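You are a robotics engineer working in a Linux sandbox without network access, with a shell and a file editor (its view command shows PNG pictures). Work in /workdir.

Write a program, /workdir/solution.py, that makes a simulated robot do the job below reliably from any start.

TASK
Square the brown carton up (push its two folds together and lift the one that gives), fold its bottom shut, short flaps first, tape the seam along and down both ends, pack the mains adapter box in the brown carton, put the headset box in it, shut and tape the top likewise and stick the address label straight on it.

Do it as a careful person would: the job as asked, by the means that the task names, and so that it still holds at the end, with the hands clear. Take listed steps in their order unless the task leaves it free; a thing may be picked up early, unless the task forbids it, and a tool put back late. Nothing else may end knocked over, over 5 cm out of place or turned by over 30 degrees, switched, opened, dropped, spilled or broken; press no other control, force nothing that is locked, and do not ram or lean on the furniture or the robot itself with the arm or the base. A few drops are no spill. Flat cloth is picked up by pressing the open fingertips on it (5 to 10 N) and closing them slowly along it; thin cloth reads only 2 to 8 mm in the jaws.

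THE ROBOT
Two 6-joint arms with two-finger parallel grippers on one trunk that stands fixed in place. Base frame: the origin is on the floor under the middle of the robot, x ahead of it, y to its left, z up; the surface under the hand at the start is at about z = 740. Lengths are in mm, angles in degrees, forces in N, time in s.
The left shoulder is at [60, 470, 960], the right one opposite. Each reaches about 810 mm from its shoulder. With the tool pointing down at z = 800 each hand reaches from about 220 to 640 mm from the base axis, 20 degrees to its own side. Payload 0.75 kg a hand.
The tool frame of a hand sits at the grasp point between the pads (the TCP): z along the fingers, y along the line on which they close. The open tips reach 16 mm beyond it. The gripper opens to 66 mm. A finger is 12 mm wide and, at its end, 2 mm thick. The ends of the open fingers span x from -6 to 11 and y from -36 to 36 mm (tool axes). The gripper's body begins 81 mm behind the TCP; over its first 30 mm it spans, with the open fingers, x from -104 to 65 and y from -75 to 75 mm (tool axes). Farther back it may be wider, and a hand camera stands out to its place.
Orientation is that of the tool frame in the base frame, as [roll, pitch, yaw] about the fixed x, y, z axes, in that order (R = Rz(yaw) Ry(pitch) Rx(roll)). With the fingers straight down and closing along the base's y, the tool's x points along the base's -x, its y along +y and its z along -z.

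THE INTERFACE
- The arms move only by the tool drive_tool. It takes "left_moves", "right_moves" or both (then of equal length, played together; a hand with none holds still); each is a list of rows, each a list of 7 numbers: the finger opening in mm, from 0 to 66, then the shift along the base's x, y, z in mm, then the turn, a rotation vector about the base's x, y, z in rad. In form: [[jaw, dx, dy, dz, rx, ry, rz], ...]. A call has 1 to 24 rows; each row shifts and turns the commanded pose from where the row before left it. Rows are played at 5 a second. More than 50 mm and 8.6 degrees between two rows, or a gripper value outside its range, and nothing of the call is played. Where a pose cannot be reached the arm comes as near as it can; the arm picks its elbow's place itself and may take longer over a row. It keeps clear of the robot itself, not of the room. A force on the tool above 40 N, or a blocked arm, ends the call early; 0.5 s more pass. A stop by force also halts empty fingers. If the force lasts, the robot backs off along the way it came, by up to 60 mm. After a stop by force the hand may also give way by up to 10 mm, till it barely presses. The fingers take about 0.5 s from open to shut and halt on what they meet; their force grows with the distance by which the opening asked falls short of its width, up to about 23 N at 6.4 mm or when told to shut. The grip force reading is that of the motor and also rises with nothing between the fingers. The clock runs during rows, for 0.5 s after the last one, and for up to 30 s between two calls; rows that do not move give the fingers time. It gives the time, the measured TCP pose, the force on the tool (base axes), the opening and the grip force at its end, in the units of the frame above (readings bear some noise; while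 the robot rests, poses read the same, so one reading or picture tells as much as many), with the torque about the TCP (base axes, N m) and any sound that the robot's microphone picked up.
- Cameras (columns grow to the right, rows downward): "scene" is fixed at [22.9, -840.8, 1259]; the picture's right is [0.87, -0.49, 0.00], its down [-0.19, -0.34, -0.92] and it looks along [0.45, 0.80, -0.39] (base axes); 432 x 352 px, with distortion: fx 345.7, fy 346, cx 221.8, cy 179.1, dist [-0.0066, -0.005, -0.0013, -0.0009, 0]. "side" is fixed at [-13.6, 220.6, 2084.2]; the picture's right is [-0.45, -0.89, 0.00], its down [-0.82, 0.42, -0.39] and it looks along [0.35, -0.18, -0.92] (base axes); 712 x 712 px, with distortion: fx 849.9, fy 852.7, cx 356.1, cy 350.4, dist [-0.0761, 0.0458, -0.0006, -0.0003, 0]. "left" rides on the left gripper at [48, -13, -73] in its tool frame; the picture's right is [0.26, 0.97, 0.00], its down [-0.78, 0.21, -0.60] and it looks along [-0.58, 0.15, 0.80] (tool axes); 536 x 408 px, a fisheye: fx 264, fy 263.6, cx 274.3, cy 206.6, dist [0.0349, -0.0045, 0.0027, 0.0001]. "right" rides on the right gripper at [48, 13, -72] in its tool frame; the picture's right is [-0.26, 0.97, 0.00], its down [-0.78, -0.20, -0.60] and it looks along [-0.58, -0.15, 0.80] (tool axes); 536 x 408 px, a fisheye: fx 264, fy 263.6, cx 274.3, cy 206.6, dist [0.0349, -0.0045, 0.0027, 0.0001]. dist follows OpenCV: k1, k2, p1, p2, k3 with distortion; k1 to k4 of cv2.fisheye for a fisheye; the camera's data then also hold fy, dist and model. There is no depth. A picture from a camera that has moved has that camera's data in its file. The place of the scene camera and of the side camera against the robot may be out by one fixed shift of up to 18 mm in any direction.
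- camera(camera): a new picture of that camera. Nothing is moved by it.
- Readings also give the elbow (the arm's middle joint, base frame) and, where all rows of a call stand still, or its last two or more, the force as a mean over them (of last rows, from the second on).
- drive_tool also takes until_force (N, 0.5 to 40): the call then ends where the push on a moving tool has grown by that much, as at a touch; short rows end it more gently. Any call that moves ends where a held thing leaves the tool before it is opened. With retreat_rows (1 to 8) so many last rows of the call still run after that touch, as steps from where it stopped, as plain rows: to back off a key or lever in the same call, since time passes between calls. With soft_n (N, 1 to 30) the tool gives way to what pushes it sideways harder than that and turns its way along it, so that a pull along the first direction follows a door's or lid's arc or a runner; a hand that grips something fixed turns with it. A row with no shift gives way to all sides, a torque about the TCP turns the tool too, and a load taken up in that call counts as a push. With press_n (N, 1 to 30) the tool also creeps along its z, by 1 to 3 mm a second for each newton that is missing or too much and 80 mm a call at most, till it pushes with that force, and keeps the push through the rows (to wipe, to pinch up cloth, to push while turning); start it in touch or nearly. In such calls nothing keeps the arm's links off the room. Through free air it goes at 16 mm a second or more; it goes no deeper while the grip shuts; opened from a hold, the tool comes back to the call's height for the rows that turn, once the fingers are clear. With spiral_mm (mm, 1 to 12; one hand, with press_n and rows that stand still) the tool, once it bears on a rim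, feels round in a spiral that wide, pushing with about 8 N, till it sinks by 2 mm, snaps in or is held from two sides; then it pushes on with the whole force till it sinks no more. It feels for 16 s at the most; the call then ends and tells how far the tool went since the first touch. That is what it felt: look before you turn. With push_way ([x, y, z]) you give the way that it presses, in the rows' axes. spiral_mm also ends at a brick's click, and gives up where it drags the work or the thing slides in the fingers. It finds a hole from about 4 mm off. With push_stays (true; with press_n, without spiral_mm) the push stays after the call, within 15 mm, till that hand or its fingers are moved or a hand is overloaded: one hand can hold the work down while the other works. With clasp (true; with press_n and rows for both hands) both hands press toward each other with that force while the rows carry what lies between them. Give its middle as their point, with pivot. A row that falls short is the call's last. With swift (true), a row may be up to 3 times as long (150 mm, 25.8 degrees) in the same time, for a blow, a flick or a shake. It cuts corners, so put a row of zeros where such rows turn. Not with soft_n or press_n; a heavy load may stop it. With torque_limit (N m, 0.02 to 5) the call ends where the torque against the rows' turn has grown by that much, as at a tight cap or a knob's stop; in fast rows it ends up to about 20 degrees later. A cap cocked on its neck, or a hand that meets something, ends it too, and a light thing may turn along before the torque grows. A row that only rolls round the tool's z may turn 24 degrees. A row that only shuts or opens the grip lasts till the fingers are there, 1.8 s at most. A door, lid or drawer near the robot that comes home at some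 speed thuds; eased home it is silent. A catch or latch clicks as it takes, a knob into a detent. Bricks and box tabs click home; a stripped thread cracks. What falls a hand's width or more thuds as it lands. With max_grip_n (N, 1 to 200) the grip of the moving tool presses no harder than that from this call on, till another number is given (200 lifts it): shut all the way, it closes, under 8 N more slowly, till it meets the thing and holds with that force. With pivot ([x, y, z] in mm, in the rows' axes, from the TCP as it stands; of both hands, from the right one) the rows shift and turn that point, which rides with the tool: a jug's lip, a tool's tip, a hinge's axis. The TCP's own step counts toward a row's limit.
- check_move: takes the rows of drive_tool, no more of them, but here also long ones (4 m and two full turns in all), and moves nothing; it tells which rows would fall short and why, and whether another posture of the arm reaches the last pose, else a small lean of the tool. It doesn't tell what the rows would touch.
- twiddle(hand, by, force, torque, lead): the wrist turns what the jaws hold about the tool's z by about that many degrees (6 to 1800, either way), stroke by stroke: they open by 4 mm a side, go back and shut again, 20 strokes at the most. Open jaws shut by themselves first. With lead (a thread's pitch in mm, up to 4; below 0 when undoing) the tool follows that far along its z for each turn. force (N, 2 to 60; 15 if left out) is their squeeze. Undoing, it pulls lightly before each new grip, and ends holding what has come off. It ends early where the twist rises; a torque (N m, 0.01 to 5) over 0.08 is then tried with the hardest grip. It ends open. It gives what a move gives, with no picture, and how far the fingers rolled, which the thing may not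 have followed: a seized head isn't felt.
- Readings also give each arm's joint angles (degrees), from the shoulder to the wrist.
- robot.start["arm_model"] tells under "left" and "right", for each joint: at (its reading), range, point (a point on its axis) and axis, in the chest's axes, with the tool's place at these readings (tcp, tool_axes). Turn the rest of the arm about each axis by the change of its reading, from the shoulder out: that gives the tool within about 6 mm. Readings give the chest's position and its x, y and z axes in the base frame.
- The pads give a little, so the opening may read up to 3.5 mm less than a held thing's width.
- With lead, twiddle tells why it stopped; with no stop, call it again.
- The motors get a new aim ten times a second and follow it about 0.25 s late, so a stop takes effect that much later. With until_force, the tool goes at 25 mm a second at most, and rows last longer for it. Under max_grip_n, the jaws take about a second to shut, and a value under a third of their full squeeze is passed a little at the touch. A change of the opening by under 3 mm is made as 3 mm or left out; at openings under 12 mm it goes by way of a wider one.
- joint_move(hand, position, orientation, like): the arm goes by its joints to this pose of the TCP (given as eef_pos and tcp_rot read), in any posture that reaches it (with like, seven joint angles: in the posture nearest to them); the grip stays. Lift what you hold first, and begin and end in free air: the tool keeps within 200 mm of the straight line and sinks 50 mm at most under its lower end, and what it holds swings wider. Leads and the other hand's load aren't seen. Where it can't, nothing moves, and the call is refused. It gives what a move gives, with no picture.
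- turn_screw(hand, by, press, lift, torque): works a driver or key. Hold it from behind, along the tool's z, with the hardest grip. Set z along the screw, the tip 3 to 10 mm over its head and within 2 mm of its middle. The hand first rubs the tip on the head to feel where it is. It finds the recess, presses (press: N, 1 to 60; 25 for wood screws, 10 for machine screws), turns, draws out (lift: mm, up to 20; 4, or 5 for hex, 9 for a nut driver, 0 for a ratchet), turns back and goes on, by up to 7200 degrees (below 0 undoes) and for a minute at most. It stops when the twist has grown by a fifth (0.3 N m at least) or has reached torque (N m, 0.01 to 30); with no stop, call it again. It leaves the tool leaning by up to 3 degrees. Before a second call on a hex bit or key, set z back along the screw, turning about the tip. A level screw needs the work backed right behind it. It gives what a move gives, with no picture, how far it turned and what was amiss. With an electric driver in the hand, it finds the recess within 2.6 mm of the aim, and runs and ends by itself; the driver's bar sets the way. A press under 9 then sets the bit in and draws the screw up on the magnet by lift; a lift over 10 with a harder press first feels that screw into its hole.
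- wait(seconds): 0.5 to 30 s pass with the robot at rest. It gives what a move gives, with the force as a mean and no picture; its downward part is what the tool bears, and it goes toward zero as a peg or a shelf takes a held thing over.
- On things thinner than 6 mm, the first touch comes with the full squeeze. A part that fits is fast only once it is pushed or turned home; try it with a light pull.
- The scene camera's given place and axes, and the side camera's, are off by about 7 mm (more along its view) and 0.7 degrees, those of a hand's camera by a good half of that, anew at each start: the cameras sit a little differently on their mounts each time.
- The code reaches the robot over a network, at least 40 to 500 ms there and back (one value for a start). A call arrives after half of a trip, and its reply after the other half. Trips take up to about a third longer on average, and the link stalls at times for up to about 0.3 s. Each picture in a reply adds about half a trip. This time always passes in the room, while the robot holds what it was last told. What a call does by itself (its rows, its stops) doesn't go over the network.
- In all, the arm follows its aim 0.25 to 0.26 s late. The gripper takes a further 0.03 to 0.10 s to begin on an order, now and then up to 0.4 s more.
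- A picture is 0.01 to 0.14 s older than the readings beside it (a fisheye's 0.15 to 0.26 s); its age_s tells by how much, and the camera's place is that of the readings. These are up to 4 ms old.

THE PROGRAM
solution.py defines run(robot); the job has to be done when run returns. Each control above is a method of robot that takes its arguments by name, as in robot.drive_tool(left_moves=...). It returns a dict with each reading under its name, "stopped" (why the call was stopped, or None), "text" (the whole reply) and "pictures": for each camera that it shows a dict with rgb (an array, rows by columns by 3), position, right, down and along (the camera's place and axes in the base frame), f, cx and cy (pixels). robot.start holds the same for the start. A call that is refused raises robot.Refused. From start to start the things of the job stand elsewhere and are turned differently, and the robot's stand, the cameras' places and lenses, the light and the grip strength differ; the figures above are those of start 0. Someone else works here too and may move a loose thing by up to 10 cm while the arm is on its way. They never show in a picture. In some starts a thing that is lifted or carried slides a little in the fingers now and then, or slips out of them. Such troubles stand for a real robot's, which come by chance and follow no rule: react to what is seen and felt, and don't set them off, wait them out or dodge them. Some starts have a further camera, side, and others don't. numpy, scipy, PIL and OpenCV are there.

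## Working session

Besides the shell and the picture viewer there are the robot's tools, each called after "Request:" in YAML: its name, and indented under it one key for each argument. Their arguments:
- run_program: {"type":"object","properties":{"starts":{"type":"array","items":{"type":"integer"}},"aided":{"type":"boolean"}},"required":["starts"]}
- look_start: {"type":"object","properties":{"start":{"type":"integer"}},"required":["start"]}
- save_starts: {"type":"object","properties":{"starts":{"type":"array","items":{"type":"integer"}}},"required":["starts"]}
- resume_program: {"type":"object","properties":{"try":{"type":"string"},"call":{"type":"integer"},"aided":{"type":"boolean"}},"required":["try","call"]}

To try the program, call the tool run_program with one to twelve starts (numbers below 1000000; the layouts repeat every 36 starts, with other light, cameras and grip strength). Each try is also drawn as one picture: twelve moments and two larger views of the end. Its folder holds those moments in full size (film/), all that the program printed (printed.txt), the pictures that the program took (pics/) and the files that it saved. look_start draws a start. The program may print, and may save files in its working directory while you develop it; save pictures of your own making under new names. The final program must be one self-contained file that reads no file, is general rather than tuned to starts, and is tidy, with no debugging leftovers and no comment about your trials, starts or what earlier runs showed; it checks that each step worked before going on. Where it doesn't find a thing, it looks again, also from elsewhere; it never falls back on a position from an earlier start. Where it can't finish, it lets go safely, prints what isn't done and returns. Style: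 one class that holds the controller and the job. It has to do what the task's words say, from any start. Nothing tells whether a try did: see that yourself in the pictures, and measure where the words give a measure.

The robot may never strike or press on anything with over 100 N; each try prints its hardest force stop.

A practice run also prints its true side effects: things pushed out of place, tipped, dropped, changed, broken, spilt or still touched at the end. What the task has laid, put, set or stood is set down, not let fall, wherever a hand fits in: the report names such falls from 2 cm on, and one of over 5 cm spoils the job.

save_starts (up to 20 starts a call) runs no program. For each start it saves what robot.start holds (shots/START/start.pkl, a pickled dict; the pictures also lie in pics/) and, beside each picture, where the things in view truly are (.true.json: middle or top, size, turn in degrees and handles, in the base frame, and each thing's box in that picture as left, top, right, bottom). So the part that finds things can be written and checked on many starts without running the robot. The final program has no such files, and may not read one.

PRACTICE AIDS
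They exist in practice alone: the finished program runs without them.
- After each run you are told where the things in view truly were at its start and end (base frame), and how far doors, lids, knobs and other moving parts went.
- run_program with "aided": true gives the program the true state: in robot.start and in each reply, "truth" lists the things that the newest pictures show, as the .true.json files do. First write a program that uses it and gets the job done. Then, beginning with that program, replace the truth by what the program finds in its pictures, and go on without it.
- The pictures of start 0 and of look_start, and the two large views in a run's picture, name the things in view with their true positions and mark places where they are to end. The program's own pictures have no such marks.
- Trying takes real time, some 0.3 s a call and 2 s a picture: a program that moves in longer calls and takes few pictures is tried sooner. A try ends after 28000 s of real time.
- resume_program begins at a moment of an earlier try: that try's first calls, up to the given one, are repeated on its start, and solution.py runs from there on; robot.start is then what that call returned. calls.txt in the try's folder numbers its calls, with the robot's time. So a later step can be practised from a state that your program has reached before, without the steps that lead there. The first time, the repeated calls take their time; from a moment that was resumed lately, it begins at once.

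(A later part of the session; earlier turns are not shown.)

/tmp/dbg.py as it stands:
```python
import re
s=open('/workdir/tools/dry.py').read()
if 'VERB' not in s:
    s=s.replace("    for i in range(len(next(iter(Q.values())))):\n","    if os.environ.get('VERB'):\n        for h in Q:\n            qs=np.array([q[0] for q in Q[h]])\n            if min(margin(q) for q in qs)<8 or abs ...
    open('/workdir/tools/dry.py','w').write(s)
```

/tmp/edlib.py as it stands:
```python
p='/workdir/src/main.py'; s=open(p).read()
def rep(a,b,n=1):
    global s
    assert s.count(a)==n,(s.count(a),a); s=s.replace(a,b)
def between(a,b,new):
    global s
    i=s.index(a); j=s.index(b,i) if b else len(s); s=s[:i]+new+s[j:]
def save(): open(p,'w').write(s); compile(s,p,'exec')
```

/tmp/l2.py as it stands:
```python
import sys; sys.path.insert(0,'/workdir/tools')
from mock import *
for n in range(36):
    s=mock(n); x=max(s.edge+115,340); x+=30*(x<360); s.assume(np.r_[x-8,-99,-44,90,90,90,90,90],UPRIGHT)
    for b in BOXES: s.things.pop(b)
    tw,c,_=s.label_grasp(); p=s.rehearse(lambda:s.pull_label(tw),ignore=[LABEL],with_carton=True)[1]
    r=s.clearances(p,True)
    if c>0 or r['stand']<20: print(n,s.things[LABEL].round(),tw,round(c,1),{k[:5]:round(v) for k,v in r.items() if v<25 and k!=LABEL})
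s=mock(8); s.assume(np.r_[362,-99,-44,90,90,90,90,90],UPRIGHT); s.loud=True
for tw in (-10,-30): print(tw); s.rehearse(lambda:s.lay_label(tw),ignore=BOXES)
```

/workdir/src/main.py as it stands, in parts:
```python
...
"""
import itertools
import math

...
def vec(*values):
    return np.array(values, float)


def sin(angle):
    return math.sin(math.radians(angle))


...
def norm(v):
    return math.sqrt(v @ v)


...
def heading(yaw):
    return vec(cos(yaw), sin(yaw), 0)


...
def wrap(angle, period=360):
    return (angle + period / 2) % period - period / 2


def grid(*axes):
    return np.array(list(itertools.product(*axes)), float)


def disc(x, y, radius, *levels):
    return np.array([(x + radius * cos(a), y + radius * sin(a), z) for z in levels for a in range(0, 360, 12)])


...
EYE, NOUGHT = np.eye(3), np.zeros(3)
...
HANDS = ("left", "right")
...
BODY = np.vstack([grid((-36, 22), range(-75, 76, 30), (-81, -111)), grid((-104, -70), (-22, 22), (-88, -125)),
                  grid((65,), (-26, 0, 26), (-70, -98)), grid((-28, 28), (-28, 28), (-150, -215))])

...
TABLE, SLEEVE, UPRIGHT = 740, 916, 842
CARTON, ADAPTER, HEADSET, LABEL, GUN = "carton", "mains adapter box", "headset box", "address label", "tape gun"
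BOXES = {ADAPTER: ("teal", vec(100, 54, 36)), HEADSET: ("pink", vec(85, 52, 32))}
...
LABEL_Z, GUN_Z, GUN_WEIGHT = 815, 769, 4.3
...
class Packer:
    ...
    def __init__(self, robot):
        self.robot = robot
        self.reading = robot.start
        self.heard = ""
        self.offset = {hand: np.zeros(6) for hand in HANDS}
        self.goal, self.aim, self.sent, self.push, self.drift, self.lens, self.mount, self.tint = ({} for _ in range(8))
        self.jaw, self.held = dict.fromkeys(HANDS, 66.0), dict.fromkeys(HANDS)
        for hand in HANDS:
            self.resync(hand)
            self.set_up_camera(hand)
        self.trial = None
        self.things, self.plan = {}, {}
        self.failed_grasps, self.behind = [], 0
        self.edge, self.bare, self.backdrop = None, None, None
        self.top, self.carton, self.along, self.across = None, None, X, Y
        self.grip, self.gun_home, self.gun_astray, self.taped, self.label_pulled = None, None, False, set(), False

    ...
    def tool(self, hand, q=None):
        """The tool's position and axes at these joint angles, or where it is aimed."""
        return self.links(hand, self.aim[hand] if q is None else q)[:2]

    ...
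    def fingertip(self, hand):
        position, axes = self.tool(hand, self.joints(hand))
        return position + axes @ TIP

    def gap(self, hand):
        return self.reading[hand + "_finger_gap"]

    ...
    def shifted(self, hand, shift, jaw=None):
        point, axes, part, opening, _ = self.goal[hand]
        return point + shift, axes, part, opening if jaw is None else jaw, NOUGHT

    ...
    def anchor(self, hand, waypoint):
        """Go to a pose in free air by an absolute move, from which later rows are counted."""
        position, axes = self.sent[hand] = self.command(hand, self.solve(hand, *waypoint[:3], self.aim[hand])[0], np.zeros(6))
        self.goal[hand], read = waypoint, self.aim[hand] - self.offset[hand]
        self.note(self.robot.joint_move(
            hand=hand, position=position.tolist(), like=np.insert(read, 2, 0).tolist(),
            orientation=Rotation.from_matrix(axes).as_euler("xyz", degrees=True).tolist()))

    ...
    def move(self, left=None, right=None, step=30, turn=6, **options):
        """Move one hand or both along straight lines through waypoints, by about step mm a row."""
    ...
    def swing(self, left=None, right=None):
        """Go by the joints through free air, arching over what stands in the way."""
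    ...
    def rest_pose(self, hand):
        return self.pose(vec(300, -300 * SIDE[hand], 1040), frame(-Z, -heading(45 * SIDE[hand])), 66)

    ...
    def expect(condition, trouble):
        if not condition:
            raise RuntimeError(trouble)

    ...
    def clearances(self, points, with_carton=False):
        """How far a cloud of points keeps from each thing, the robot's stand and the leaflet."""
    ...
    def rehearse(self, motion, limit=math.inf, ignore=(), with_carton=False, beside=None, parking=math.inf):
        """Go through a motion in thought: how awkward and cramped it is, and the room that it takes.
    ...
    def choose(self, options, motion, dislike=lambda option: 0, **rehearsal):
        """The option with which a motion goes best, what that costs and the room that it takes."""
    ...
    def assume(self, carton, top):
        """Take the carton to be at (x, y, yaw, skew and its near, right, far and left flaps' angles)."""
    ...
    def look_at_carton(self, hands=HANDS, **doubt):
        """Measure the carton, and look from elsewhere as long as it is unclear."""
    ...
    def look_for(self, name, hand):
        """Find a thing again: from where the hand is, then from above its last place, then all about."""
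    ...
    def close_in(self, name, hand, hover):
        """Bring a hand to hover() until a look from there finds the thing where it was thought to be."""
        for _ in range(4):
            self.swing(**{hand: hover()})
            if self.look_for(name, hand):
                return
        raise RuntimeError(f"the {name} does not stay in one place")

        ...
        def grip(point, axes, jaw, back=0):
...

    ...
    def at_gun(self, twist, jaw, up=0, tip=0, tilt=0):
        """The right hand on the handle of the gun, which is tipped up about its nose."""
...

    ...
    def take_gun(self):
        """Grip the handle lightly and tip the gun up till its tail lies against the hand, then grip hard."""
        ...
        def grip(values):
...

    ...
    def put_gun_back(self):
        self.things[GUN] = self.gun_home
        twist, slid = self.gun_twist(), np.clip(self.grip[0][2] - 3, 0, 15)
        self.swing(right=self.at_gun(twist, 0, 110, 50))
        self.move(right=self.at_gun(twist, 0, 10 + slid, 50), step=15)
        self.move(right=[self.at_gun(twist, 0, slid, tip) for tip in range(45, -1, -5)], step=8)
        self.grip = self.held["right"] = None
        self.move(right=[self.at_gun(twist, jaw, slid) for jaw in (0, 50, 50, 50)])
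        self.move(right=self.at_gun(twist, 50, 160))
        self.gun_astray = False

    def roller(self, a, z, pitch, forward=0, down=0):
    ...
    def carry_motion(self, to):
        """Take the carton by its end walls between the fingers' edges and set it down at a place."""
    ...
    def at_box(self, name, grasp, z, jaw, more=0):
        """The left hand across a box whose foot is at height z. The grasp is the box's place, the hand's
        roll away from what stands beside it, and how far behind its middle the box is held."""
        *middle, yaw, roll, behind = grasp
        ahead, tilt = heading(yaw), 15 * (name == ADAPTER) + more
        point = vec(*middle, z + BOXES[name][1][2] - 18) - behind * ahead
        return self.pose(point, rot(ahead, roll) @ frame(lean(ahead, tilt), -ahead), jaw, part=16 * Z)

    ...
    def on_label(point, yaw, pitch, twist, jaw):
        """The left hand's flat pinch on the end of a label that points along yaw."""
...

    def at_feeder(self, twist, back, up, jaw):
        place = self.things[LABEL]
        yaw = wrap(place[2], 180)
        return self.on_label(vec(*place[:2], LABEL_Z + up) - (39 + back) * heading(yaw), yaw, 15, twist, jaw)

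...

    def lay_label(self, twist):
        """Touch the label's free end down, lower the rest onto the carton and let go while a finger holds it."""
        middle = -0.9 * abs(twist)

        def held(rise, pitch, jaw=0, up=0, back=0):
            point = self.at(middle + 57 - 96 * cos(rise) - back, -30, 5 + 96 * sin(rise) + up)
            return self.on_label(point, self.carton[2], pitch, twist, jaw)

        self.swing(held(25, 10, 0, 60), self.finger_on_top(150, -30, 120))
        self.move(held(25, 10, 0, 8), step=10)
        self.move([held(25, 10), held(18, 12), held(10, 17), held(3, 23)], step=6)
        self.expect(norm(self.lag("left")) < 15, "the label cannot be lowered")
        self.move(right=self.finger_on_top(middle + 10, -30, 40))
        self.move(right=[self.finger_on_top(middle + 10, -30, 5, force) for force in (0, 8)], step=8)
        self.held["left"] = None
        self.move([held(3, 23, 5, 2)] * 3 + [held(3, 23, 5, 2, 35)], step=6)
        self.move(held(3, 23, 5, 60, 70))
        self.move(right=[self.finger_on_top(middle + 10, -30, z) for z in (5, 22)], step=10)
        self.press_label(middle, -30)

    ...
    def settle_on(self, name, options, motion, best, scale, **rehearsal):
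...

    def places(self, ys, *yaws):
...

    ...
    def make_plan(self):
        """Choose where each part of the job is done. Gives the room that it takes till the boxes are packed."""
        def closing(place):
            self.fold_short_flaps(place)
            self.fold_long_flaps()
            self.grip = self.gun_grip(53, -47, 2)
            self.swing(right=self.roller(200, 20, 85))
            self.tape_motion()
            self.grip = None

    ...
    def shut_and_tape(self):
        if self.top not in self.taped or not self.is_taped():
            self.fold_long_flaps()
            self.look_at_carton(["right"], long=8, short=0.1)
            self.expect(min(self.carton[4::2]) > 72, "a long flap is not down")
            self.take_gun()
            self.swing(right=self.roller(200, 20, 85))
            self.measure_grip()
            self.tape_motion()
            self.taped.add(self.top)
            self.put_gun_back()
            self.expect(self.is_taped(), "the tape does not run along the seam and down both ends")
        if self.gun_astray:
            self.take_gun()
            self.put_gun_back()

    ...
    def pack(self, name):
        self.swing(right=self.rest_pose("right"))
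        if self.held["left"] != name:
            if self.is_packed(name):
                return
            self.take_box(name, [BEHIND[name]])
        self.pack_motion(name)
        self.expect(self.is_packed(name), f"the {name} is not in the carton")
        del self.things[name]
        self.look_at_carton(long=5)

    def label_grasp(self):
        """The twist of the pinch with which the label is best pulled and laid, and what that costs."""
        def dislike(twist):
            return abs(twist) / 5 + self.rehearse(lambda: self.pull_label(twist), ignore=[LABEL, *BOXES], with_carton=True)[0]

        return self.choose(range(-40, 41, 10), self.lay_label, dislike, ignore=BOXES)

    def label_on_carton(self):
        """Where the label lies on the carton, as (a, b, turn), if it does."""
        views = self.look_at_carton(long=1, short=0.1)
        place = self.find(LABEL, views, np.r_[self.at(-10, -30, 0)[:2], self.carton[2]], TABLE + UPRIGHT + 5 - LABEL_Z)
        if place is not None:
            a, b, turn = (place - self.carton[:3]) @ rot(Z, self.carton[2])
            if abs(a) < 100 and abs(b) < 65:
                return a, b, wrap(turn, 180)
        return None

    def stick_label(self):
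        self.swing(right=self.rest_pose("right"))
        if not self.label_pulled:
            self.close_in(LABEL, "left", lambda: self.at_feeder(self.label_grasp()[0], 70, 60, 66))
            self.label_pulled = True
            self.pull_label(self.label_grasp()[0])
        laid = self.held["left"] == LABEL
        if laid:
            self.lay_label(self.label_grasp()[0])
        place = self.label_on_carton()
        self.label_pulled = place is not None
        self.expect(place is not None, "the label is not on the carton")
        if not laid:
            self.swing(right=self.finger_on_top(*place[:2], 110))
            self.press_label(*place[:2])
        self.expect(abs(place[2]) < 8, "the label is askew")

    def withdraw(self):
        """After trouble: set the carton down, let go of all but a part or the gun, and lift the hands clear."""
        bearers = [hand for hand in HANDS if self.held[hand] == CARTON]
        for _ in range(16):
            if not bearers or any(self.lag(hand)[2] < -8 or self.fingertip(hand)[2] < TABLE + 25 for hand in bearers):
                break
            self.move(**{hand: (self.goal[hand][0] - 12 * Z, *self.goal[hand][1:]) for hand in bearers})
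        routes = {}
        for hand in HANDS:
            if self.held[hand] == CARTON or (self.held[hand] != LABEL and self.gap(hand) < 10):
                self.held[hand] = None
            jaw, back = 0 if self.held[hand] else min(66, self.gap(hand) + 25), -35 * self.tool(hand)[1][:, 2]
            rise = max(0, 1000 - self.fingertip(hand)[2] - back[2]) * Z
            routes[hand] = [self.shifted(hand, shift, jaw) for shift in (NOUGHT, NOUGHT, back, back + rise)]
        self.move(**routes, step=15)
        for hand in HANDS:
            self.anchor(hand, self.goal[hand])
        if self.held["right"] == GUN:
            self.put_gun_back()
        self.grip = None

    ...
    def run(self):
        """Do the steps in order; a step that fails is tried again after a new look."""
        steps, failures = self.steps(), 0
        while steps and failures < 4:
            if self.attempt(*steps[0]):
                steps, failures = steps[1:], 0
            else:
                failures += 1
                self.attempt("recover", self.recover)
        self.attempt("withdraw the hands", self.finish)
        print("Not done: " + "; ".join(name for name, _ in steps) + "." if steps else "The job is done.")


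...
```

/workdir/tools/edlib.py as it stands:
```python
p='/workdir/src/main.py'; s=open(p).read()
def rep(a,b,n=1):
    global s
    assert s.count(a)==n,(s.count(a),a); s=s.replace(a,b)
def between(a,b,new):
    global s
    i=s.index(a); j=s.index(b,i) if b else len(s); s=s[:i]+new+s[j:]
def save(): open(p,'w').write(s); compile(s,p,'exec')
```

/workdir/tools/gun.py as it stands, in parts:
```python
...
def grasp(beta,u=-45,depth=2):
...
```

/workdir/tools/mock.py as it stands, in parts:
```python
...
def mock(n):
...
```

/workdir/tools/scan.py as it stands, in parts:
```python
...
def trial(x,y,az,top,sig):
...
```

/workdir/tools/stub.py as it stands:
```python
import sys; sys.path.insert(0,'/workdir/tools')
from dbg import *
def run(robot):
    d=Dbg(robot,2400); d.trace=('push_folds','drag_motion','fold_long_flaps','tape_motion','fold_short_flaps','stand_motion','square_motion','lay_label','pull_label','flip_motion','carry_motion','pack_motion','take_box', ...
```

```bash
cd /workdir; for r in 72 93 95 145 147 149 157 107 78; do grep -E " L1047 " runs/094_start$r/log.txt | sed 's/  */ /g; s/\[ /[/g' | cut -c1-70 | tr '\n' '|'; echo; done; sed -n 783,832p src/main.py; cat > /tmp/e3.py <<'EOF'
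import sys; sys.path.insert(0,'/workdir/tools')
from edlib import *
rep("grid((65,), (-26, 0, 26), (-70, -98)), grid((-28, 28), (-28, 28), (-150, -215))])","grid((65,), (-26, 0, 26), (-70, -98)), disc(0, 0, 46, -150)[::3], grid((-28, 28), (-28, 28), (-215,))])")
between("    def at_feeder(self, twist, back, up, jaw):","    def lay_label(",'''    def at_feeder(self, grasp, back, up, jaw):
        place, (twist, pitch) = self.things[LABEL], grasp
        yaw = wrap(place[2], 180)
        return self.on_label(vec(*place[:2], LABEL_Z + up) - (39 + back) * heading(yaw), yaw, pitch, twist, jaw)

    def pull_label(self, grasp):
        self.swing(self.at_feeder(grasp, 50, 65, 30))
        self.move(self.at_feeder(grasp, 34, 4, 24))
        self.move([self.at_feeder(grasp, 0, 0, jaw) for jaw in (24, 0, 0, 0, 0)], step=8)
        self.held["left"], self.label_pulled = LABEL, True
        self.move(self.at_feeder(grasp, 30, 10, 0), step=6)
        self.move(self.at_feeder(grasp, 40, 100, 0), step=10)

''')
between("    def label_grasp(self):","    def label_on_carton(",'''    def label_grasp(self):
        """The twist and pitch of the pinch with which the label is best pulled and laid, and what that costs."""
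        laying = {twist: self.rehearse(lambda: self.lay_label(twist), ignore=BOXES)[0] for twist in range(-40, 41, 10)}
        return self.choose(grid(laying, (15, 22, 29)), self.pull_label,
                           lambda grasp: laying[grasp[0]] + abs(grasp[0]) / 5 + (grasp[1] - 15) / 3,
                           ignore=[LABEL, *BOXES], with_carton=True)

''')
rep("""            self.close_in(LABEL, "left", lambda: self.at_feeder(self.label_grasp()[0], 70, 60, 66))
            self.label_pulled = True
            self.pull_label(self.label_grasp()[0])
        laid = self.held["left"] == LABEL
        if laid:
            self.lay_label(self.label_grasp()[0])
""","""            self.close_in(LABEL, "left", lambda: self.at_feeder(self.label_grasp()[0], 60, 65, 66))
            self.plan["label"] = self.label_grasp()[0]
            self.pull_label(self.plan["label"])
        laid = self.held["left"] == LABEL
        if laid:
            self.lay_label(self.plan["label"][0])
""")
rep("""        point = vec(*middle, z + BOXES[name][1][2] - 18) - behind * ahead
""","""        aside = max(0, z - TABLE - 30) * sin(roll) * heading(yaw - 90)
        point = vec(*middle, z + BOXES[name][1][2] - 18) - behind * ahead + aside
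""")
between("        routes = {}\n        for hand in HANDS:\n            if self.held[hand] == CARTON","        for hand in HANDS:\n            self.anchor(",'''        for hand in HANDS:
            if self.held[hand] == CARTON or (self.held[hand] != LABEL and self.gap(hand) < 10):
                self.held[hand] = None
        self.move(*([self.shifted(hand, NOUGHT, 0 if self.held[hand] else min(66, self.gap(hand) + 25))] * 2
                    for hand in HANDS))
        with contextlib.suppress(RuntimeError):
            self.move(*(self.shifted(hand, -35 * self.tool(hand)[1][:, 2]) for hand in HANDS), step=15)
        self.move(*(self.shifted(hand, max(0, 1000 - self.fingertip(hand)[2]) * Z) for hand in HANDS), step=15)
''')
rep("import itertools\n","import contextlib\nimport itertools\n")
rep("""        self.things[GUN] = self.gun_home
        twist, slid""","""        self.things[GUN] = self.gun_home + (self.grip[0][0] + 34) * heading(self.gun_home[2])
        twist, slid""")
rep("""        self.move(right=self.at_gun(twist, 50, 160))
        self.gun_astray = False
""","""        self.move(right=self.at_gun(twist, 66, 130))
        self.look_for(GUN, "right")
        off = self.things[GUN] - self.gun_home
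        self.gun_astray = norm(off[:2]) > 38 or abs(wrap(off[2])) > 22
""")
rep("""            self.take_gun()
            self.put_gun_back()

""","""            self.take_gun()
            self.put_gun_back()
            self.expect(not self.gun_astray, "the tape gun is not back in its place")

""")
rep("while steps and failures < 4:","while steps and failures < 5:")
save()
EOF
python3 /tmp/e3.py; sed -i 's/p=s.rehearse(lambda:s.pull_label(tw)/p=s.rehearse(lambda:s.pull_label(tw)/' /tmp/l2.py; python3 /tmp/l2.py | head -20
```

```text
 212 L1047 r tip[-32 14 -21] lag[12 -5 -18] F[-5 10 10] g64.4 | 555 L1047 r tip[-44 10 -25] lag[24 0 -14] F[-8 4 14] g63.6 |
 251 L1047 r tip[-30 16 -21] lag[10 -6 -18] F[-4 9 11] g62.6 | 615 L1047 r tip[-44 14 -24] lag[24 -5 -15] F[-8 5 15] g64.1 |
 291 L1047 r tip[-33 13 -22] lag[13 -4 -17] F[-4 8 10] g62.4 | 685 L1047 r tip[-45 11 -26] lag[25 -2 -12] F[-8 3 16] g63.4 |
 235 L1047 r tip[-36 15 -21] lag[16 -6 -18] F[-6 9 11] g64.0 | 586 L1047 r tip[-42 13 -26] lag[22 -4 -13] F[-7 5 13] g64.0 |
 224 L1047 r tip[-39 12 -18] lag[18 -2 -21] F[-5 8 9] g62.1 | 569 L1047 r tip[-43 12 -28] lag[23 -2 -11] F[-6 1 13] g63.7 |
 238 L1047 r tip[-33 14 -21] lag[13 -4 -18] F[-4 8 11] g62.9 | 645 L1047 r tip[-37 14 -28] lag[17 -5 -11] F[-6 5 12] g64.4 |
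 215 L1047 r tip[-38 13 -18] lag[18 -4 -21] F[-6 7 12] g62.1 | 566 L1047 r tip[-40 11 -25] lag[20 -1 -13] F[-7 4 14] g64.1 |
 310 L1047 r tip[-44 14 -10] lag[24 -4 -29] F[-9 5 17] g62.3 | 337 L1047 r tip[-34 15 -30] lag[14 -5 -9] F[-5 7 12] g64.1 | 692 L1047 r tip[-46 11 -24] lag[25 -2 -15] F[-8 3 14] g62.3 |
 557 L1047 r tip[-37 14 -19] lag[17 -4 -20] F[-7 6 12] g62.4 | 938 L1047 r tip[-46 12 -25] lag[26 -2 -14] F[-7 2 15] g63.2 |

    def fit_carton(self, views, skew=2, long=2, short=2):
        """Fit the carton, given the doubt about its skew and flaps; search widely if that fits badly."""
        spread, reaches = vec(20, 20, 8, skew, long, short, long, short), (36, 24, 14, 8, 5, 4, 4)
        fits, guess = [self.fit(views, self.carton_shape, self.carton, spread, reaches)], self.carton
        if fits[0][2] < 0.85:
            sweeps = [np.pad(grid(*[range(-100, 101, 25)] * 2, (-20, 0, 20)), ((0, 0), (0, 5)))]
            sweeps += [np.outer(range(-90, 91, 15), np.eye(8)[i]) for i in range(3, 8) if spread[i] > 5]
            for steps in 2 * sweeps:
                guess = max((option for option in guess + steps if option[3] > -5 and -50 < min(option[4:])
                             and max(option[3:]) < 100), default=guess,
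                            key=lambda option: self.coverage(views, self.carton_shape(option)) - 5 * norm(option - self.carton))
            fits.append(self.fit(views, self.carton_shape, guess, spread, reaches))
        return max(fits, key=lambda fit: fit[1] * fit[2] ** 2)

    def look_at_carton(self, hands=HANDS, **doubt):
        """Measure the carton, and look from elsewhere as long as it is unclear."""
        target, views = self.at(0, 0, -20 if self.top else 30), []
        for change in (0, 30, -25):
            self.swing(**self.viewpoints(hands, target, 370, 42, change))
            views += self.snap(*hands)
            if len(views) > 1:
                carton, agree, share = self.fit_carton(views, **doubt)
                if agree > 80 and share > 0.7:
                    self.assume(carton, self.top)
                    return views
        raise RuntimeError("the carton does not look as it should")

    def glance(self, hands=HANDS, **doubt):
        """Make sure, from where the hands hover, that the carton is still there."""
        if self.trial is None:
            carton, agree, share = self.fit_carton(self.snap(*hands), **doubt)
            moved = norm(carton[:2] - self.carton[:2])
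            self.expect(agree > 30 and moved < 30 and share > 0.38 + moved / 90, "the carton has moved")
            self.assume(carton, self.top)

    def look_for(self, name, hand):
        """Find a thing again: from where the hand is, then from above its last place, then all about."""
        last = self.things.get(name)
        spots = [] if last is None else [None, last[:2]]
        for spot in spots + [vec(x, -y * SIDE[hand]) for x, y in ((380, 300), (560, 300), (420, 60), (420, 540))]:
            if spot is not None:
                self.swing(**self.viewpoints([hand], vec(*spot, TABLE), 380, 15))
            place = self.find(name, self.snap(hand), last)
            if place is not None:
                self.things[name] = place
                return last is not None and norm(place[:2] - last[:2]) < 12 and abs(wrap(place[2] - last[2], 180)) < 8
        raise RuntimeError(f"the {name} is not to be seen")

    def close_in(self, name, hand, hover):
4 [592. 200.  35.] [ 0. 22.] 2.3 {}
7 [555. 114. -31.] [10. 15.] 2.6 {}
8 [389. 295.  11.] [10. 15.] 40.4 {'stand': -10}
10 [523.  10.  26.] [40. 15.] 58.3 {'carto': -32}
11 [617. 112. -33.] [-10.  15.] 2.0 {}
14 [494. -21. -14.] [40. 29.] 25.9 {'carto': 5}
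15 [551. 114.  30.] [40. 29.] 12.7 {'carto': 21}
20 [538. 139.  18.] [10. 15.] 2.0 {'carto': 21}
21 [446. 229. -19.] [ 0. 15.] 0.0 {'stand': 12}
22 [570.  36.  10.] [40. 15.] 8.0 {'carto': 21}
23 [547.  19.   2.] [40. 15.] 22.9 {'carto': 3}
25 [544.  63.  10.] [40. 15.] 8.0 {'carto': 20}
33 [594.  47.   7.] [30. 15.] 6.0 {'carto': 25}
35 [426. 221.   9.] [ 0. 22.] 2.3 {'stand': 13}
-10
    ('lay_label', 1349) left [  80.   41.   96. -113.   49. -134.] slack 0 {'stand': 0}
    ('lay_label', 1349) left [  79.   41.   95. -105.   44. -142.] slack 0 {'stand': 3}
    ('lay_label', 1354) left [  82.   37.  102. -106.   47. -137.] slack 0 {'stand': -6}
-30
    ('lay_label', 1349) left [  86.   49.   81.  -93.   70. -147.] slack 0 {'stand': -4}
```

```bash
cd /workdir; cat > /tmp/l3.py <<'EOF'
import sys; sys.path.insert(0,'/workdir/tools')
from mock import *
s=mock(8); s.assume(np.r_[400,-99,-44,90,90,90,90,90],UPRIGHT)
for tw in (-40,-30,-20,-10,0,10):
  print(tw,'lay',round(s.rehearse(lambda:s.lay_label(tw),ignore=BOXES)[0]),end=' ')
  for pi in (15,22,29,36):
    c,p=s.rehearse(lambda:s.pull_label((tw,pi)),ignore=[LABEL,*BOXES],with_carton=True)
    if p is None: print('x',end=' '); continue
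    i=min(range(len(p)),key=lambda i:s.clearances(p[i:i+1])['stand']); n=len(p)//9
    print('| %d c%.0f wp%d pt%d'%(pi,c,i//n,i%n),p[i].round().astype(int),end=' ')
  print()
print(BODY.round().astype(int).tolist())
EOF
python3 /tmp/l3.py; export OMP_NUM_THREADS=1; (timeout 200 python3 tools/mock.py 8 14 15 > /tmp/m1.txt &  timeout 200 python3 tools/mock.py 10 23 25 > /tmp/m2.txt; wait); cat /tmp/m1.txt /tmp/m2.txt
```

```text
-40 lay 37 | 15 c0 wp1 pt42 [178 178 833] | 22 c0 wp1 pt11 [187 205 796] | 29 c0 wp1 pt11 [185 204 813] | 36 c0 wp1 pt11 [185 204 831] 
-30 lay 19 | 15 c35 wp1 pt41 [173 186 816] | 22 c26 wp1 pt11 [176 225 798] | 29 c30 wp1 pt11 [175 225 817] | 36 c0 wp1 pt11 [176 225 835] 
-20 lay 5 | 15 c37 wp1 pt11 [173 248 781] | 22 c47 wp1 pt11 [169 247 799] | 29 c39 wp1 pt11 [168 247 818] | 36 c0 wp1 pt10 [190 262 820] 
-10 lay 0 | 15 c47 wp1 pt11 [169 271 781] | 22 c57 wp1 pt11 [166 270 799] | 29 c41 wp1 pt11 [165 270 817] | 36 c0 wp1 pt23 [184 216 830] 
0 lay 0 | 15 c45 wp1 pt11 [170 294 779] | 22 c56 wp1 pt11 [166 293 797] | 29 c48 wp1 pt11 [165 293 815] | 36 c0 wp1 pt11 [165 293 833] 
10 lay 0 | 15 c38 wp1 pt41 [145 296 818] | 22 c44 wp1 pt11 [170 316 794] | 29 c50 wp1 pt11 [168 316 811] | 36 c10 wp1 pt11 [168 316 828] 
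[[-36, -75, -81], [-36, -75, -111], [-36, -45, -81], [-36, -45, -111], [-36, -15, -81], [-36, -15, -111], [-36, 15, -81], [-36, 15, -111], [-36, 45, -81], [-36, 45, -111], [-36, 75, -81], [-36, 75, -111], [22, -75, -81], [22, -75, -111], [22, -45, -81], [22, -45, -111], [22, -15, -81], [22, -15, -111], [22, 15, -81], [22, 15, -111], [22, 45, -81], [22, 45, -111], [22, 75, -81], [22, 75, -111], [-104, -22, -88], [-104, -22, -125], [-104, 22, -88], [-104, 22, -125], [-70, -22, -88], [-70, -22, -125], [-70, 22, -88], [-70, 22, -125], [65, -26, -70], [65, -26, -98], [65, 0, -70], [65, 0, -98], [65, 26, -70], [65, 26, -98], [46, 0, -150], [37, 27, -150], [14, 44, -150], [-14, 44, -150], [-37, 27, -150], [-46, 0, -150], [-37, -27, -150], [-14, -44, -150], [14, -44, -150], [37, -27, -150], [-28, -28, -215], [-28, 28, -215], [28, -28, -215], [28, 28, -215]]
8 57s bo340,-95,-48 pa340,-70,-82 op0,0,0,0 !9{tape: 13} to370,-95,-48 !20 st355,-60 P260,300,-69 TAKEmP255,135,-74,0,0
14 38s bo340,-95,-48 !8{addr: 14} pa340,-70,-82 !9 op0,0,0,25 !19{stan: -2} to355,-120,-44 !6 st355,-60 !27{addr: 11, stan: -1} P400,220,-47 TAKEmP387,124,-84,0,0 P500,220,-47 TAKEhP270,43,-12,0,0
15 35s bo353,-95,-48 pa353,-70,-82 !5 op-40,160,-15,0 !11 to368,-95,-44 st368,-60 P380,320,-47 TAKEmP376,217,-15,0,0 P300,400,-47 TAKEhP350,107,34,0,0
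10 73s bo361,-70,-44 pa361,-40,-90 !9 op-40,-40,0,0 to361,-120,-48 !26 st376,-30 !5 P560,240,-69 TAKEmP349,14,39,0,0
23 27s bo349,-95,-48 !5 pa349,-100,-82 !10 op0,40,0,-25 to364,-120,-48 st364,-60 !8 P340,260,-3 TAKEmP310,62,-115,0,0 P460,260,-3 TAKEhP433,92,99,0,0
25 16s bo340,-95,-48 pa340,-70,-82 op0,0,0,0 to355,-120,-48 st400,-90 P340,280,-3 TAKEmP226,116,97,9,12 P460,280,-25 TAKEhP355,128,9,0,0
```

```bash
cd /workdir; cat > /tmp/e4.py <<'EOF'
import sys; sys.path.insert(0,'/workdir/tools')
from edlib import *
rep("""            closing(place)
            self.trial["cost"] += self.label_grasp()[1] / 2
""","""            closing(place)
""")
rep("""        self.swing(self.at_feeder(grasp, 50, 65, 30))
        self.move(self.at_feeder(grasp, 34, 4, 24))
        self.move([self.at_feeder(grasp, 0, 0, jaw) for jaw in (24, 0, 0, 0, 0)], step=8)
""","""        wide = 16 + grasp[1] / 2
        self.swing(self.at_feeder(grasp, 50, 65, wide))
        self.move(self.at_feeder(grasp, 34, 4, wide))
        self.move([self.at_feeder(grasp, 0, 0, jaw) for jaw in (wide, 0, 0, 0, 0)], step=8)
""")
between("    def label_grasp(self):","    def label_on_carton(",'''    def label_grasp(self):
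        """The twist and pitch of the pinch with which the label is best pulled and laid, and what that costs."""
        laying = {twist: self.rehearse(lambda: self.lay_label(twist))[0] for twist in range(-40, 41, 10)}
        return self.choose(grid(laying, (15, 22, 29, 36)), self.pull_label,
                           lambda grasp: laying[grasp[0]] + abs(grasp[0]) / 5 + (grasp[1] - 15) / 3,
                           ignore=[LABEL], with_carton=True)

    def make_room_for_label(self):
        """Carry the carton aside if it stands in the way of the hand that fetches the label."""
        def motion(place):
            if place is not here:
                self.trial["cost"] += 5
                self.carry_motion(place)
            self.trial["cost"] += self.label_grasp()[1]

        here = self.carton[:3]
        self.settle_on("labelling", [here, *self.places(range(-240, 1, 40), (-60, -45))], motion, here, vec(40, 40, 15))
        if self.plan["labelling"] is not here:
            self.carry_motion(self.plan["labelling"])
            self.look_at_carton(long=1, short=0.1)

''')
rep("""        self.swing(right=self.rest_pose("right"))
        if not self.label_pulled:
""","""        if not self.label_pulled:
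            self.make_room_for_label()
        self.swing(right=self.rest_pose("right"))
        if not self.label_pulled:
""")
save()
EOF
python3 /tmp/e4.py; cat > /tmp/l2.py <<'EOF'
import sys; sys.path.insert(0,'/workdir/tools')
from mock import *
for n in range(36):
    s=mock(n); x=max(s.edge+115,340); x+=30*(x<360); s.assume(np.r_[x-2,-103,-44,90,90,90,90,90],UPRIGHT)
    for b in BOXES: s.things.pop(b)
    s.look_at_carton=lambda **k:0
    cm=s.carry_motion
    s.carry_motion=lambda to: cm(to) if s.trial else s.assume(np.r_[to,90,90,90,90,90],UPRIGHT)
    t=time.process_time(); s.make_room_for_label(); t=time.process_time()-t
    tw,c,p=s.label_grasp(); r=s.clearances(p,True)
    if c>0 or r['stand']<20: print(n,'%.0fs'%t,s.things[LABEL].round(),s.out[0],tw,round(c,1),{k[:5]:round(v) for k,v in r.items() if v<25 and k!=LABEL})
EOF
timeout 400 python3 /tmp/l2.py
```

```text
Traceback (most recent call last):
  File "/tmp/l2.py", line 9, in <module>
    t=time.process_time(); s.make_room_for_label(); t=time.process_time()-t
                           ~~~~~~~~~~~~~~~~~~~~~^^
  File "/workdir/src/main.py", line 1597, in make_room_for_label
    self.settle_on("labelling", [here, *self.places(range(-240, 1, 40), (-60, -45))], motion, here, vec(40, 40, 15))
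    ~~~~~~~~~~~~~~^^^^^^^^^^^^^^^^^^^^^^^^^^^^^^^^^^^^^^^^^^^^^^^^^^^^^^^^^^^^^^^^^^^^^^^^^^^^^^^^^^^^^^^^^^^^^^^^^^
  File "/workdir/src/main.py", line 1372, in settle_on
    self.plan[name], _, room = self.choose(options, motion, lambda option: norm((option - best) / scale), **rehearsal)
                               ~~~~~~~~~~~^^^^^^^^^^^^^^^^^^^^^^^^^^^^^^^^^^^^^^^^^^^^^^^^^^^^^^^^^^^^^^^^^^^^^^^^^^^^
  File "/workdir/tools/mock.py", line 18, in choose
    o,c,p=super().choose(options,motion,dislike,**k)
          ~~~~~~~~~~~~~~^^^^^^^^^^^^^^^^^^^^^^^^^^^^
  File "/workdir/src/main.py", line 428, in choose
    cost, points = self.rehearse(lambda: motion(option), best[1] - disliked, **rehearsal)
                   ~~~~~~~~~~~~~^^^^^^^^^^^^^^^^^^^^^^^^^^^^^^^^^^^^^^^^^^^^^^^^^^^^^^^^^
  File "/workdir/tools/mock.py", line 15, in rehearse
    try: return super().rehearse(*a,**k)
                ~~~~~~~~~~~~~~~~^^^^^^^^
  File "/workdir/src/main.py", line 413, in rehearse
    points = np.vstack(trial["points"])
ValueError: need at least one array to concatenate
```

```bash
cd /workdir; cat > /tmp/e5.py <<'EOF'
import sys; sys.path.insert(0,'/workdir/tools')
from edlib import *
rep("""                self.carry_motion(place)
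            self.trial["cost"] += self.label_grasp()[1]
""","""                self.carry_motion(place)
            self.assume(self.carton, self.top)
            self.trial["cost"] += self.label_grasp()[1]
""")
save()
EOF
python3 /tmp/e5.py; timeout 400 python3 /tmp/l2.py; cp tools/stub.py solution.py
```

```text
4 4s [592. 200.  35.] ro375,-103,-44 [10. 15.] 2.1 {'carto': 18}
7 3s [555. 114. -31.] ro361,-103,-44 [ 0. 15.] 2.2 {}
8 11s [389. 295.  11.] ro368,-103,-44 !7 [ 0. 36.] 7.0 {'stand': 5}
10 15s [523.  10.  26.] ro466,-200,-60 !9 [20. 15.] 4.0 {'carto': 23}
11 2s [617. 112. -33.] ro395,-103,-44 [-10.  15.] 2.0 {}
15 11s [551. 114.  30.] ro368,-200,-45 !6 [ 0. 15.] 0.7 {}
20 4s [538. 139.  18.] ro368,-103,-44 [10. 15.] 2.0 {'carto': 20}
21 0s [446. 229. -19.] ro368,-103,-44 [ 0. 15.] 0.0 {'stand': 12}
33 10s [594.  47.   7.] ro379,-103,-44 !6 [30. 15.] 6.0 {'carto': 23}
35 4s [426. 221.   9.] ro368,-103,-44 [ 0. 22.] 2.3 {'stand': 13}
```

Request:
run_program:
  starts: [151,152,154,155,159,160,162,163,169,170,171,179]
  aided: true

```text
start 151: the program ran to its end; ended at 857 s after 475 calls; force stops 0; side effects: none; picture: runs/096_start151/film.png
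truly, at the start (base frame, mm): brown carton middle [414.0, -141.0, 742.0], turned -81.0 degrees; mains adapter box middle [332.0, 82.0, 758.0], turned -77.0 degrees; brown carton inside top [370.0, -148.0, 818.0], turned -81.0 degrees; headset box middle [430.0, 125.0, 756.0], turned 1.0 degrees; address label middle [555.0, 114.0, 815.0], turned -121.0 degrees; brown carton back wall middle [438.0, -289.0, 751.0], turned to 178.0 degrees (shut 90.0, open 0.0); brown carton back bottom flap middle [350.0, -303.0, 751.0], turned to 0.0 degrees (shut 90.0, open 0.0); brown carton back top flap middle [525.0, -275.0, 751.0], turned to 0.0 degrees (shut 90.0, open 0.0); brown carton left wall middle [409.0, -107.0, 748.0], turned to 2.0 degrees (shut 90.0, open 0.0); brown carton front bottom flap middle [326.0, -155.0, 742.0], turned to 0.0 degrees (shut 90.0, open 0.0); brown carton left bottom flap middle [325.0, -120.0, 748.0], turned to 0.0 degrees (shut 90.0, open 0.0); brown carton front top flap middle [502.0, -127.0, 742.0], turned to 0.0 degrees (shut 90.0, open 0.0); brown carton left top flap middle [492.0, -93.0, 748.0], turned to 0.0 degrees (shut 90.0, open 0.0); label feeder middle [577.0, 101.0, 777.0], turned -121.0 degrees; leaflet middle [794.0, -178.0, 873.0], turned -94.0 degrees; blue tape gun middle [566.0, -552.0, 769.0], turned 11.0 degrees
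truly, at the end (base frame, mm): brown carton middle [426.0, -41.0, 792.0], turned -43.0 degrees; mains adapter box middle [410.0, -130.0, 765.0], turned -44.0 degrees; brown carton inside top [374.0, -97.0, 748.0], turned -43.0 degrees; headset box middle [327.0, -54.0, 763.0], turned -41.0 degrees; address label middle [347.0, -114.0, 845.0], turned -133.0 degrees; brown carton back top flap middle [345.0, -123.0, 843.0], turned to 90.2 degrees (shut 90.0, open 0.0); brown carton right top flap middle [428.0, -145.0, 839.0], turned to 89.9 degrees (shut 90.0, open 0.0); brown carton back wall middle [319.0, -151.0, 792.0], turned to 88.2 degrees (shut 90.0, open 0.0); brown carton front top flap middle [401.0, -69.0, 843.0], turned to 90.2 degrees (shut 90.0, open 0.0); brown carton right wall middle [455.0, -172.0, 792.0], turned to 91.8 degrees (shut 90.0, open 0.0); brown carton left top flap middle [318.0, -47.0, 839.0], turned to 89.9 degrees (shut 90.0, open 0.0); brown carton back bottom flap middle [345.0, -123.0, 742.0], turned to 90.0 degrees (shut 90.0, open 0.0); brown carton left wall middle [290.0, -20.0, 792.0], turned to 91.8 degrees (shut 90.0, open 0.0); brown carton left bottom flap middle [318.0, -47.0, 745.0], turned to 89.7 degrees (shut 90.0, open 0.0); brown carton front bottom flap middle [401.0, -69.0, 742.0], turned to 90.0 degrees (shut 90.0, open 0.0); label feeder middle [577.0, 101.0, 777.0], turned -121.0 degrees
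truly, parts that move: brown carton back wall turns from 90 (shut) to 0 (open) degrees: 178 at the start, 49.3 to 178 on the way, 88.2 at the end; brown carton back bottom flap turns from 90 (shut) to 0 (open) degrees: 0 at the start, -0.4 to 90.3 on the way, 90 at the end; brown carton back top flap turns from 90 (shut) to 0 (open) degrees: 0 at the start, -18.4 to 90.3 on the way, 90.2 at the end; brown carton left wall turns from 90 (shut) to 0 (open) degrees: 2 at the start, 2 to 130.7 on the way, 91.8 at the end; brown carton front bottom flap turns from 90 (shut) to 0 (open) degrees: 0 at the start, -13.1 to 90.3 on the way, 90 at the end; brown carton left bottom flap turns from 90 (shut) to 0 (open) degrees: 0 at the start, -0.4 to 102.8 on the way, 89.7 at the end; brown carton front top flap turns from 90 (shut) to 0 (open) degrees: 0 at the start, -10.3 to 90.3 on the way, 90.2 at the end; brown carton left top flap turns from 90 (shut) to 0 (open) degrees: 0 at the start, 0 to 105.8 on the way, 89.9 at the end
FAIL make room RuntimeError('the mains adapter box is not between the fingers')
The job is done.

start 152: the program ran to its end; ended at 868 s after 473 calls; force stops 0; side effects: none; picture: runs/096_start152/film.png
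truly, at the start (base frame, mm): brown carton middle [305.0, -71.0, 742.0], turned -88.0 degrees; mains adapter box middle [255.0, 135.0, 758.0], turned 106.0 degrees; brown carton inside top [261.0, -72.0, 818.0], turned -88.0 degrees; headset box middle [452.0, 126.0, 756.0], turned 28.0 degrees; address label middle [389.0, 295.0, 815.0], turned -79.0 degrees; brown carton left wall middle [304.0, -36.0, 748.0], turned to 2.0 degrees (shut 90.0, open 0.0); brown carton front top flap middle [394.0, -69.0, 742.0], turned to 0.0 degrees (shut 90.0, open 0.0); brown carton back wall middle [309.0, -221.0, 751.0], turned to 178.0 degrees (shut 90.0, open 0.0); brown carton left top flap middle [389.0, -34.0, 748.0], turned to 0.0 degrees (shut 90.0, open 0.0); brown carton back top flap middle [398.0, -218.0, 751.0], turned to 0.0 degrees (shut 90.0, open 0.0); brown carton front bottom flap middle [216.0, -73.0, 742.0], turned to 0.0 degrees (shut 90.0, open 0.0); brown carton left bottom flap middle [219.0, -38.0, 748.0], turned to 0.0 degrees (shut 90.0, open 0.0); brown carton back bottom flap middle [220.0, -223.0, 751.0], turned to 0.0 degrees (shut 90.0, open 0.0); label feeder middle [414.0, 300.0, 777.0], turned -79.0 degrees; leaflet middle [669.0, -32.0, 873.0], turned -74.0 degrees
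truly, at the end (base frame, mm): brown carton middle [427.0, -42.0, 792.0], turned -44.0 degrees; address label middle [358.0, -117.0, 845.0], turned -134.0 degrees; brown carton back top flap middle [344.0, -121.0, 843.0], turned to 90.2 degrees (shut 90.0, open 0.0); brown carton right top flap middle [426.0, -146.0, 839.0], turned to 89.9 degrees (shut 90.0, open 0.0); brown carton back wall middle [317.0, -149.0, 792.0], turned to 88.4 degrees (shut 90.0, open 0.0); label feeder middle [414.0, 299.0, 777.0], turned -79.0 degrees; brown carton front top flap middle [401.0, -69.0, 843.0], turned to 90.2 degrees (shut 90.0, open 0.0); brown carton right wall middle [452.0, -173.0, 792.0], turned to 91.6 degrees (shut 90.0, open 0.0); brown carton left top flap middle [319.0, -45.0, 839.0], turned to 89.9 degrees (shut 90.0, open 0.0); brown carton left wall middle [292.0, -17.0, 792.0], turned to 91.6 degrees (shut 90.0, open 0.0); blue tape gun middle [513.0, -482.0, 769.0], turned 23.0 degrees
truly, parts that move: brown carton left wall turns from 90 (shut) to 0 (open) degrees: 2 at the start, 2 to 135 on the way, 91.6 at the end; brown carton front top flap turns from 90 (shut) to 0 (open) degrees: 0 at the start, -10.4 to 90.3 on the way, 90.2 at the end; brown carton back wall turns from 90 (shut) to 0 (open) degrees: 178 at the start, 45 to 178 on the way, 88.4 at the end; brown carton left top flap turns from 90 (shut) to 0 (open) degrees: 0 at the start, 0 to 100.7 on the way, 89.9 at the end; brown carton back top flap turns from 90 (shut) to 0 (open) degrees: 0 at the start, -21.7 to 90.3 on the way, 90.2 at the end; brown carton front bottom flap turns from 90 (shut) to 0 (open) degrees: 0 at the start, -20.8 to 90.3 on the way, 90 at the end; brown carton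 left bottom flap turns from 90 (shut) to 0 (open) degrees: 0 at the start, 0 to 102.8 on the way, 89.7 at the end; brown carton back bottom flap turns from 90 (shut) to 0 (open) degrees: 0 at the start, 0 to 90.3 on the way, 90 at the end
FAIL shut and tape the top RuntimeError('a move was cut short (stopped in row 7 (right hand): the held thing left the tool; the commanded pose is n
The job is done.

start 154: the program ran to its end; ended at 861 s after 463 calls; force stops 0; side effects: none; picture: runs/096_start154/film.png
truly, at the start (base frame, mm): brown carton middle [371.0, -170.0, 742.0], turned -86.0 degrees; mains adapter box middle [349.0, 14.0, 758.0], turned -141.0 degrees; brown carton inside top [327.0, -173.0, 818.0], turned -86.0 degrees; headset box middle [493.0, 169.0, 756.0], turned -84.0 degrees; address label middle [523.0, 10.0, 815.0], turned -64.0 degrees; brown carton left wall middle [369.0, -135.0, 748.0], turned to 2.0 degrees (shut 90.0, open 0.0); brown carton back wall middle [381.0, -319.0, 751.0], turned to 178.0 degrees (shut 90.0, open 0.0); brown carton front bottom flap middle [283.0, -176.0, 742.0], turned to 0.0 degrees (shut 90.0, open 0.0); brown carton left bottom flap middle [284.0, -140.0, 748.0], turned to 0.0 degrees (shut 90.0, open 0.0); brown carton back bottom flap middle [293.0, -325.0, 751.0], turned to 0.0 degrees (shut 90.0, open 0.0); brown carton front top flap middle [460.0, -164.0, 742.0], turned to 0.0 degrees (shut 90.0, open 0.0); brown carton left top flap middle [454.0, -129.0, 748.0], turned to 0.0 degrees (shut 90.0, open 0.0); brown carton back top flap middle [470.0, -313.0, 751.0], turned to 0.0 degrees (shut 90.0, open 0.0); label feeder middle [546.0, 22.0, 777.0], turned -64.0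 degrees; blue tape gun middle [511.0, -520.0, 769.0], turned 18.0 degrees
truly, at the end (base frame, mm): brown carton middle [529.0, -164.0, 792.0], turned -59.0 degrees; mains adapter box middle [487.0, -241.0, 765.0], turned 120.0 degrees; brown carton inside top [464.0, -203.0, 748.0], turned -59.0 degrees; headset box middle [431.0, -149.0, 763.0], turned 123.0 degrees; address label middle [436.0, -205.0, 845.0], turned -150.0 degrees; brown carton back top flap middle [428.0, -219.0, 843.0], turned to 90.2 degrees (shut 90.0, open 0.0); brown carton back wall middle [395.0, -239.0, 792.0], turned to 88.2 degrees (shut 90.0, open 0.0); brown carton left top flap middle [423.0, -139.0, 839.0], turned to 89.9 degrees (shut 90.0, open 0.0); brown carton right top flap middle [501.0, -264.0, 839.0], turned to 89.9 degrees (shut 90.0, open 0.0); brown carton front top flap middle [497.0, -183.0, 843.0], turned to 90.2 degrees (shut 90.0, open 0.0); brown carton left wall middle [405.0, -105.0, 792.0], turned to 91.8 degrees (shut 90.0, open 0.0); brown carton back bottom flap middle [428.0, -219.0, 742.0], turned to 90.0 degrees (shut 90.0, open 0.0); brown carton left bottom flap middle [423.0, -139.0, 745.0], turned to 89.7 degrees (shut 90.0, open 0.0); brown carton front bottom flap middle [497.0, -183.0, 742.0], turned to 90.0 degrees (shut 90.0, open 0.0); blue tape gun middle [512.0, -524.0, 769.0], turned 17.0 degrees
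truly, parts that move: brown carton left wall turns from 90 (shut) to 0 (open) degrees: 2 at the start, 2 to 135 on the way, 91.8 at the end; brown carton back wall turns from 90 (shut) to 0 (open) degrees: 178 at the start, 45 to 178 on the way, 88.2 at the end; brown carton front bottom flap turns from 90 (shut) to 0 (open) degrees: 0 at the start, -15.6 to 90.3 on the way, 90 at the end; brown carton left bottom flap turns from 90 (shut) to 0 (open) degrees: 0 at the start, -0.2 to 105 on the way, 89.7 at the end; brown carton back bottom flap turns from 90 (shut) to 0 (open) degrees: 0 at the start, 0 to 90.3 on the way, 90 at the end; brown carton front top flap turns from 90 (shut) to 0 (open) degrees: 0 at the start, -10.7 to 90.3 on the way, 90.2 at the end; brown carton left top flap turns from 90 (shut) to 0 (open) degrees: 0 at the start, -0.1 to 103.9 on the way, 89.9 at the end; brown carton back top flap turns from 90 (shut) to 0 (open) degrees: 0 at the start, -22.2 to 90.3 on the way, 90.2 at the end
The job is done.

start 155: the program ran to its end; ended at 836 s after 464 calls; force stops 0; side effects: none; picture: runs/096_start155/film.png
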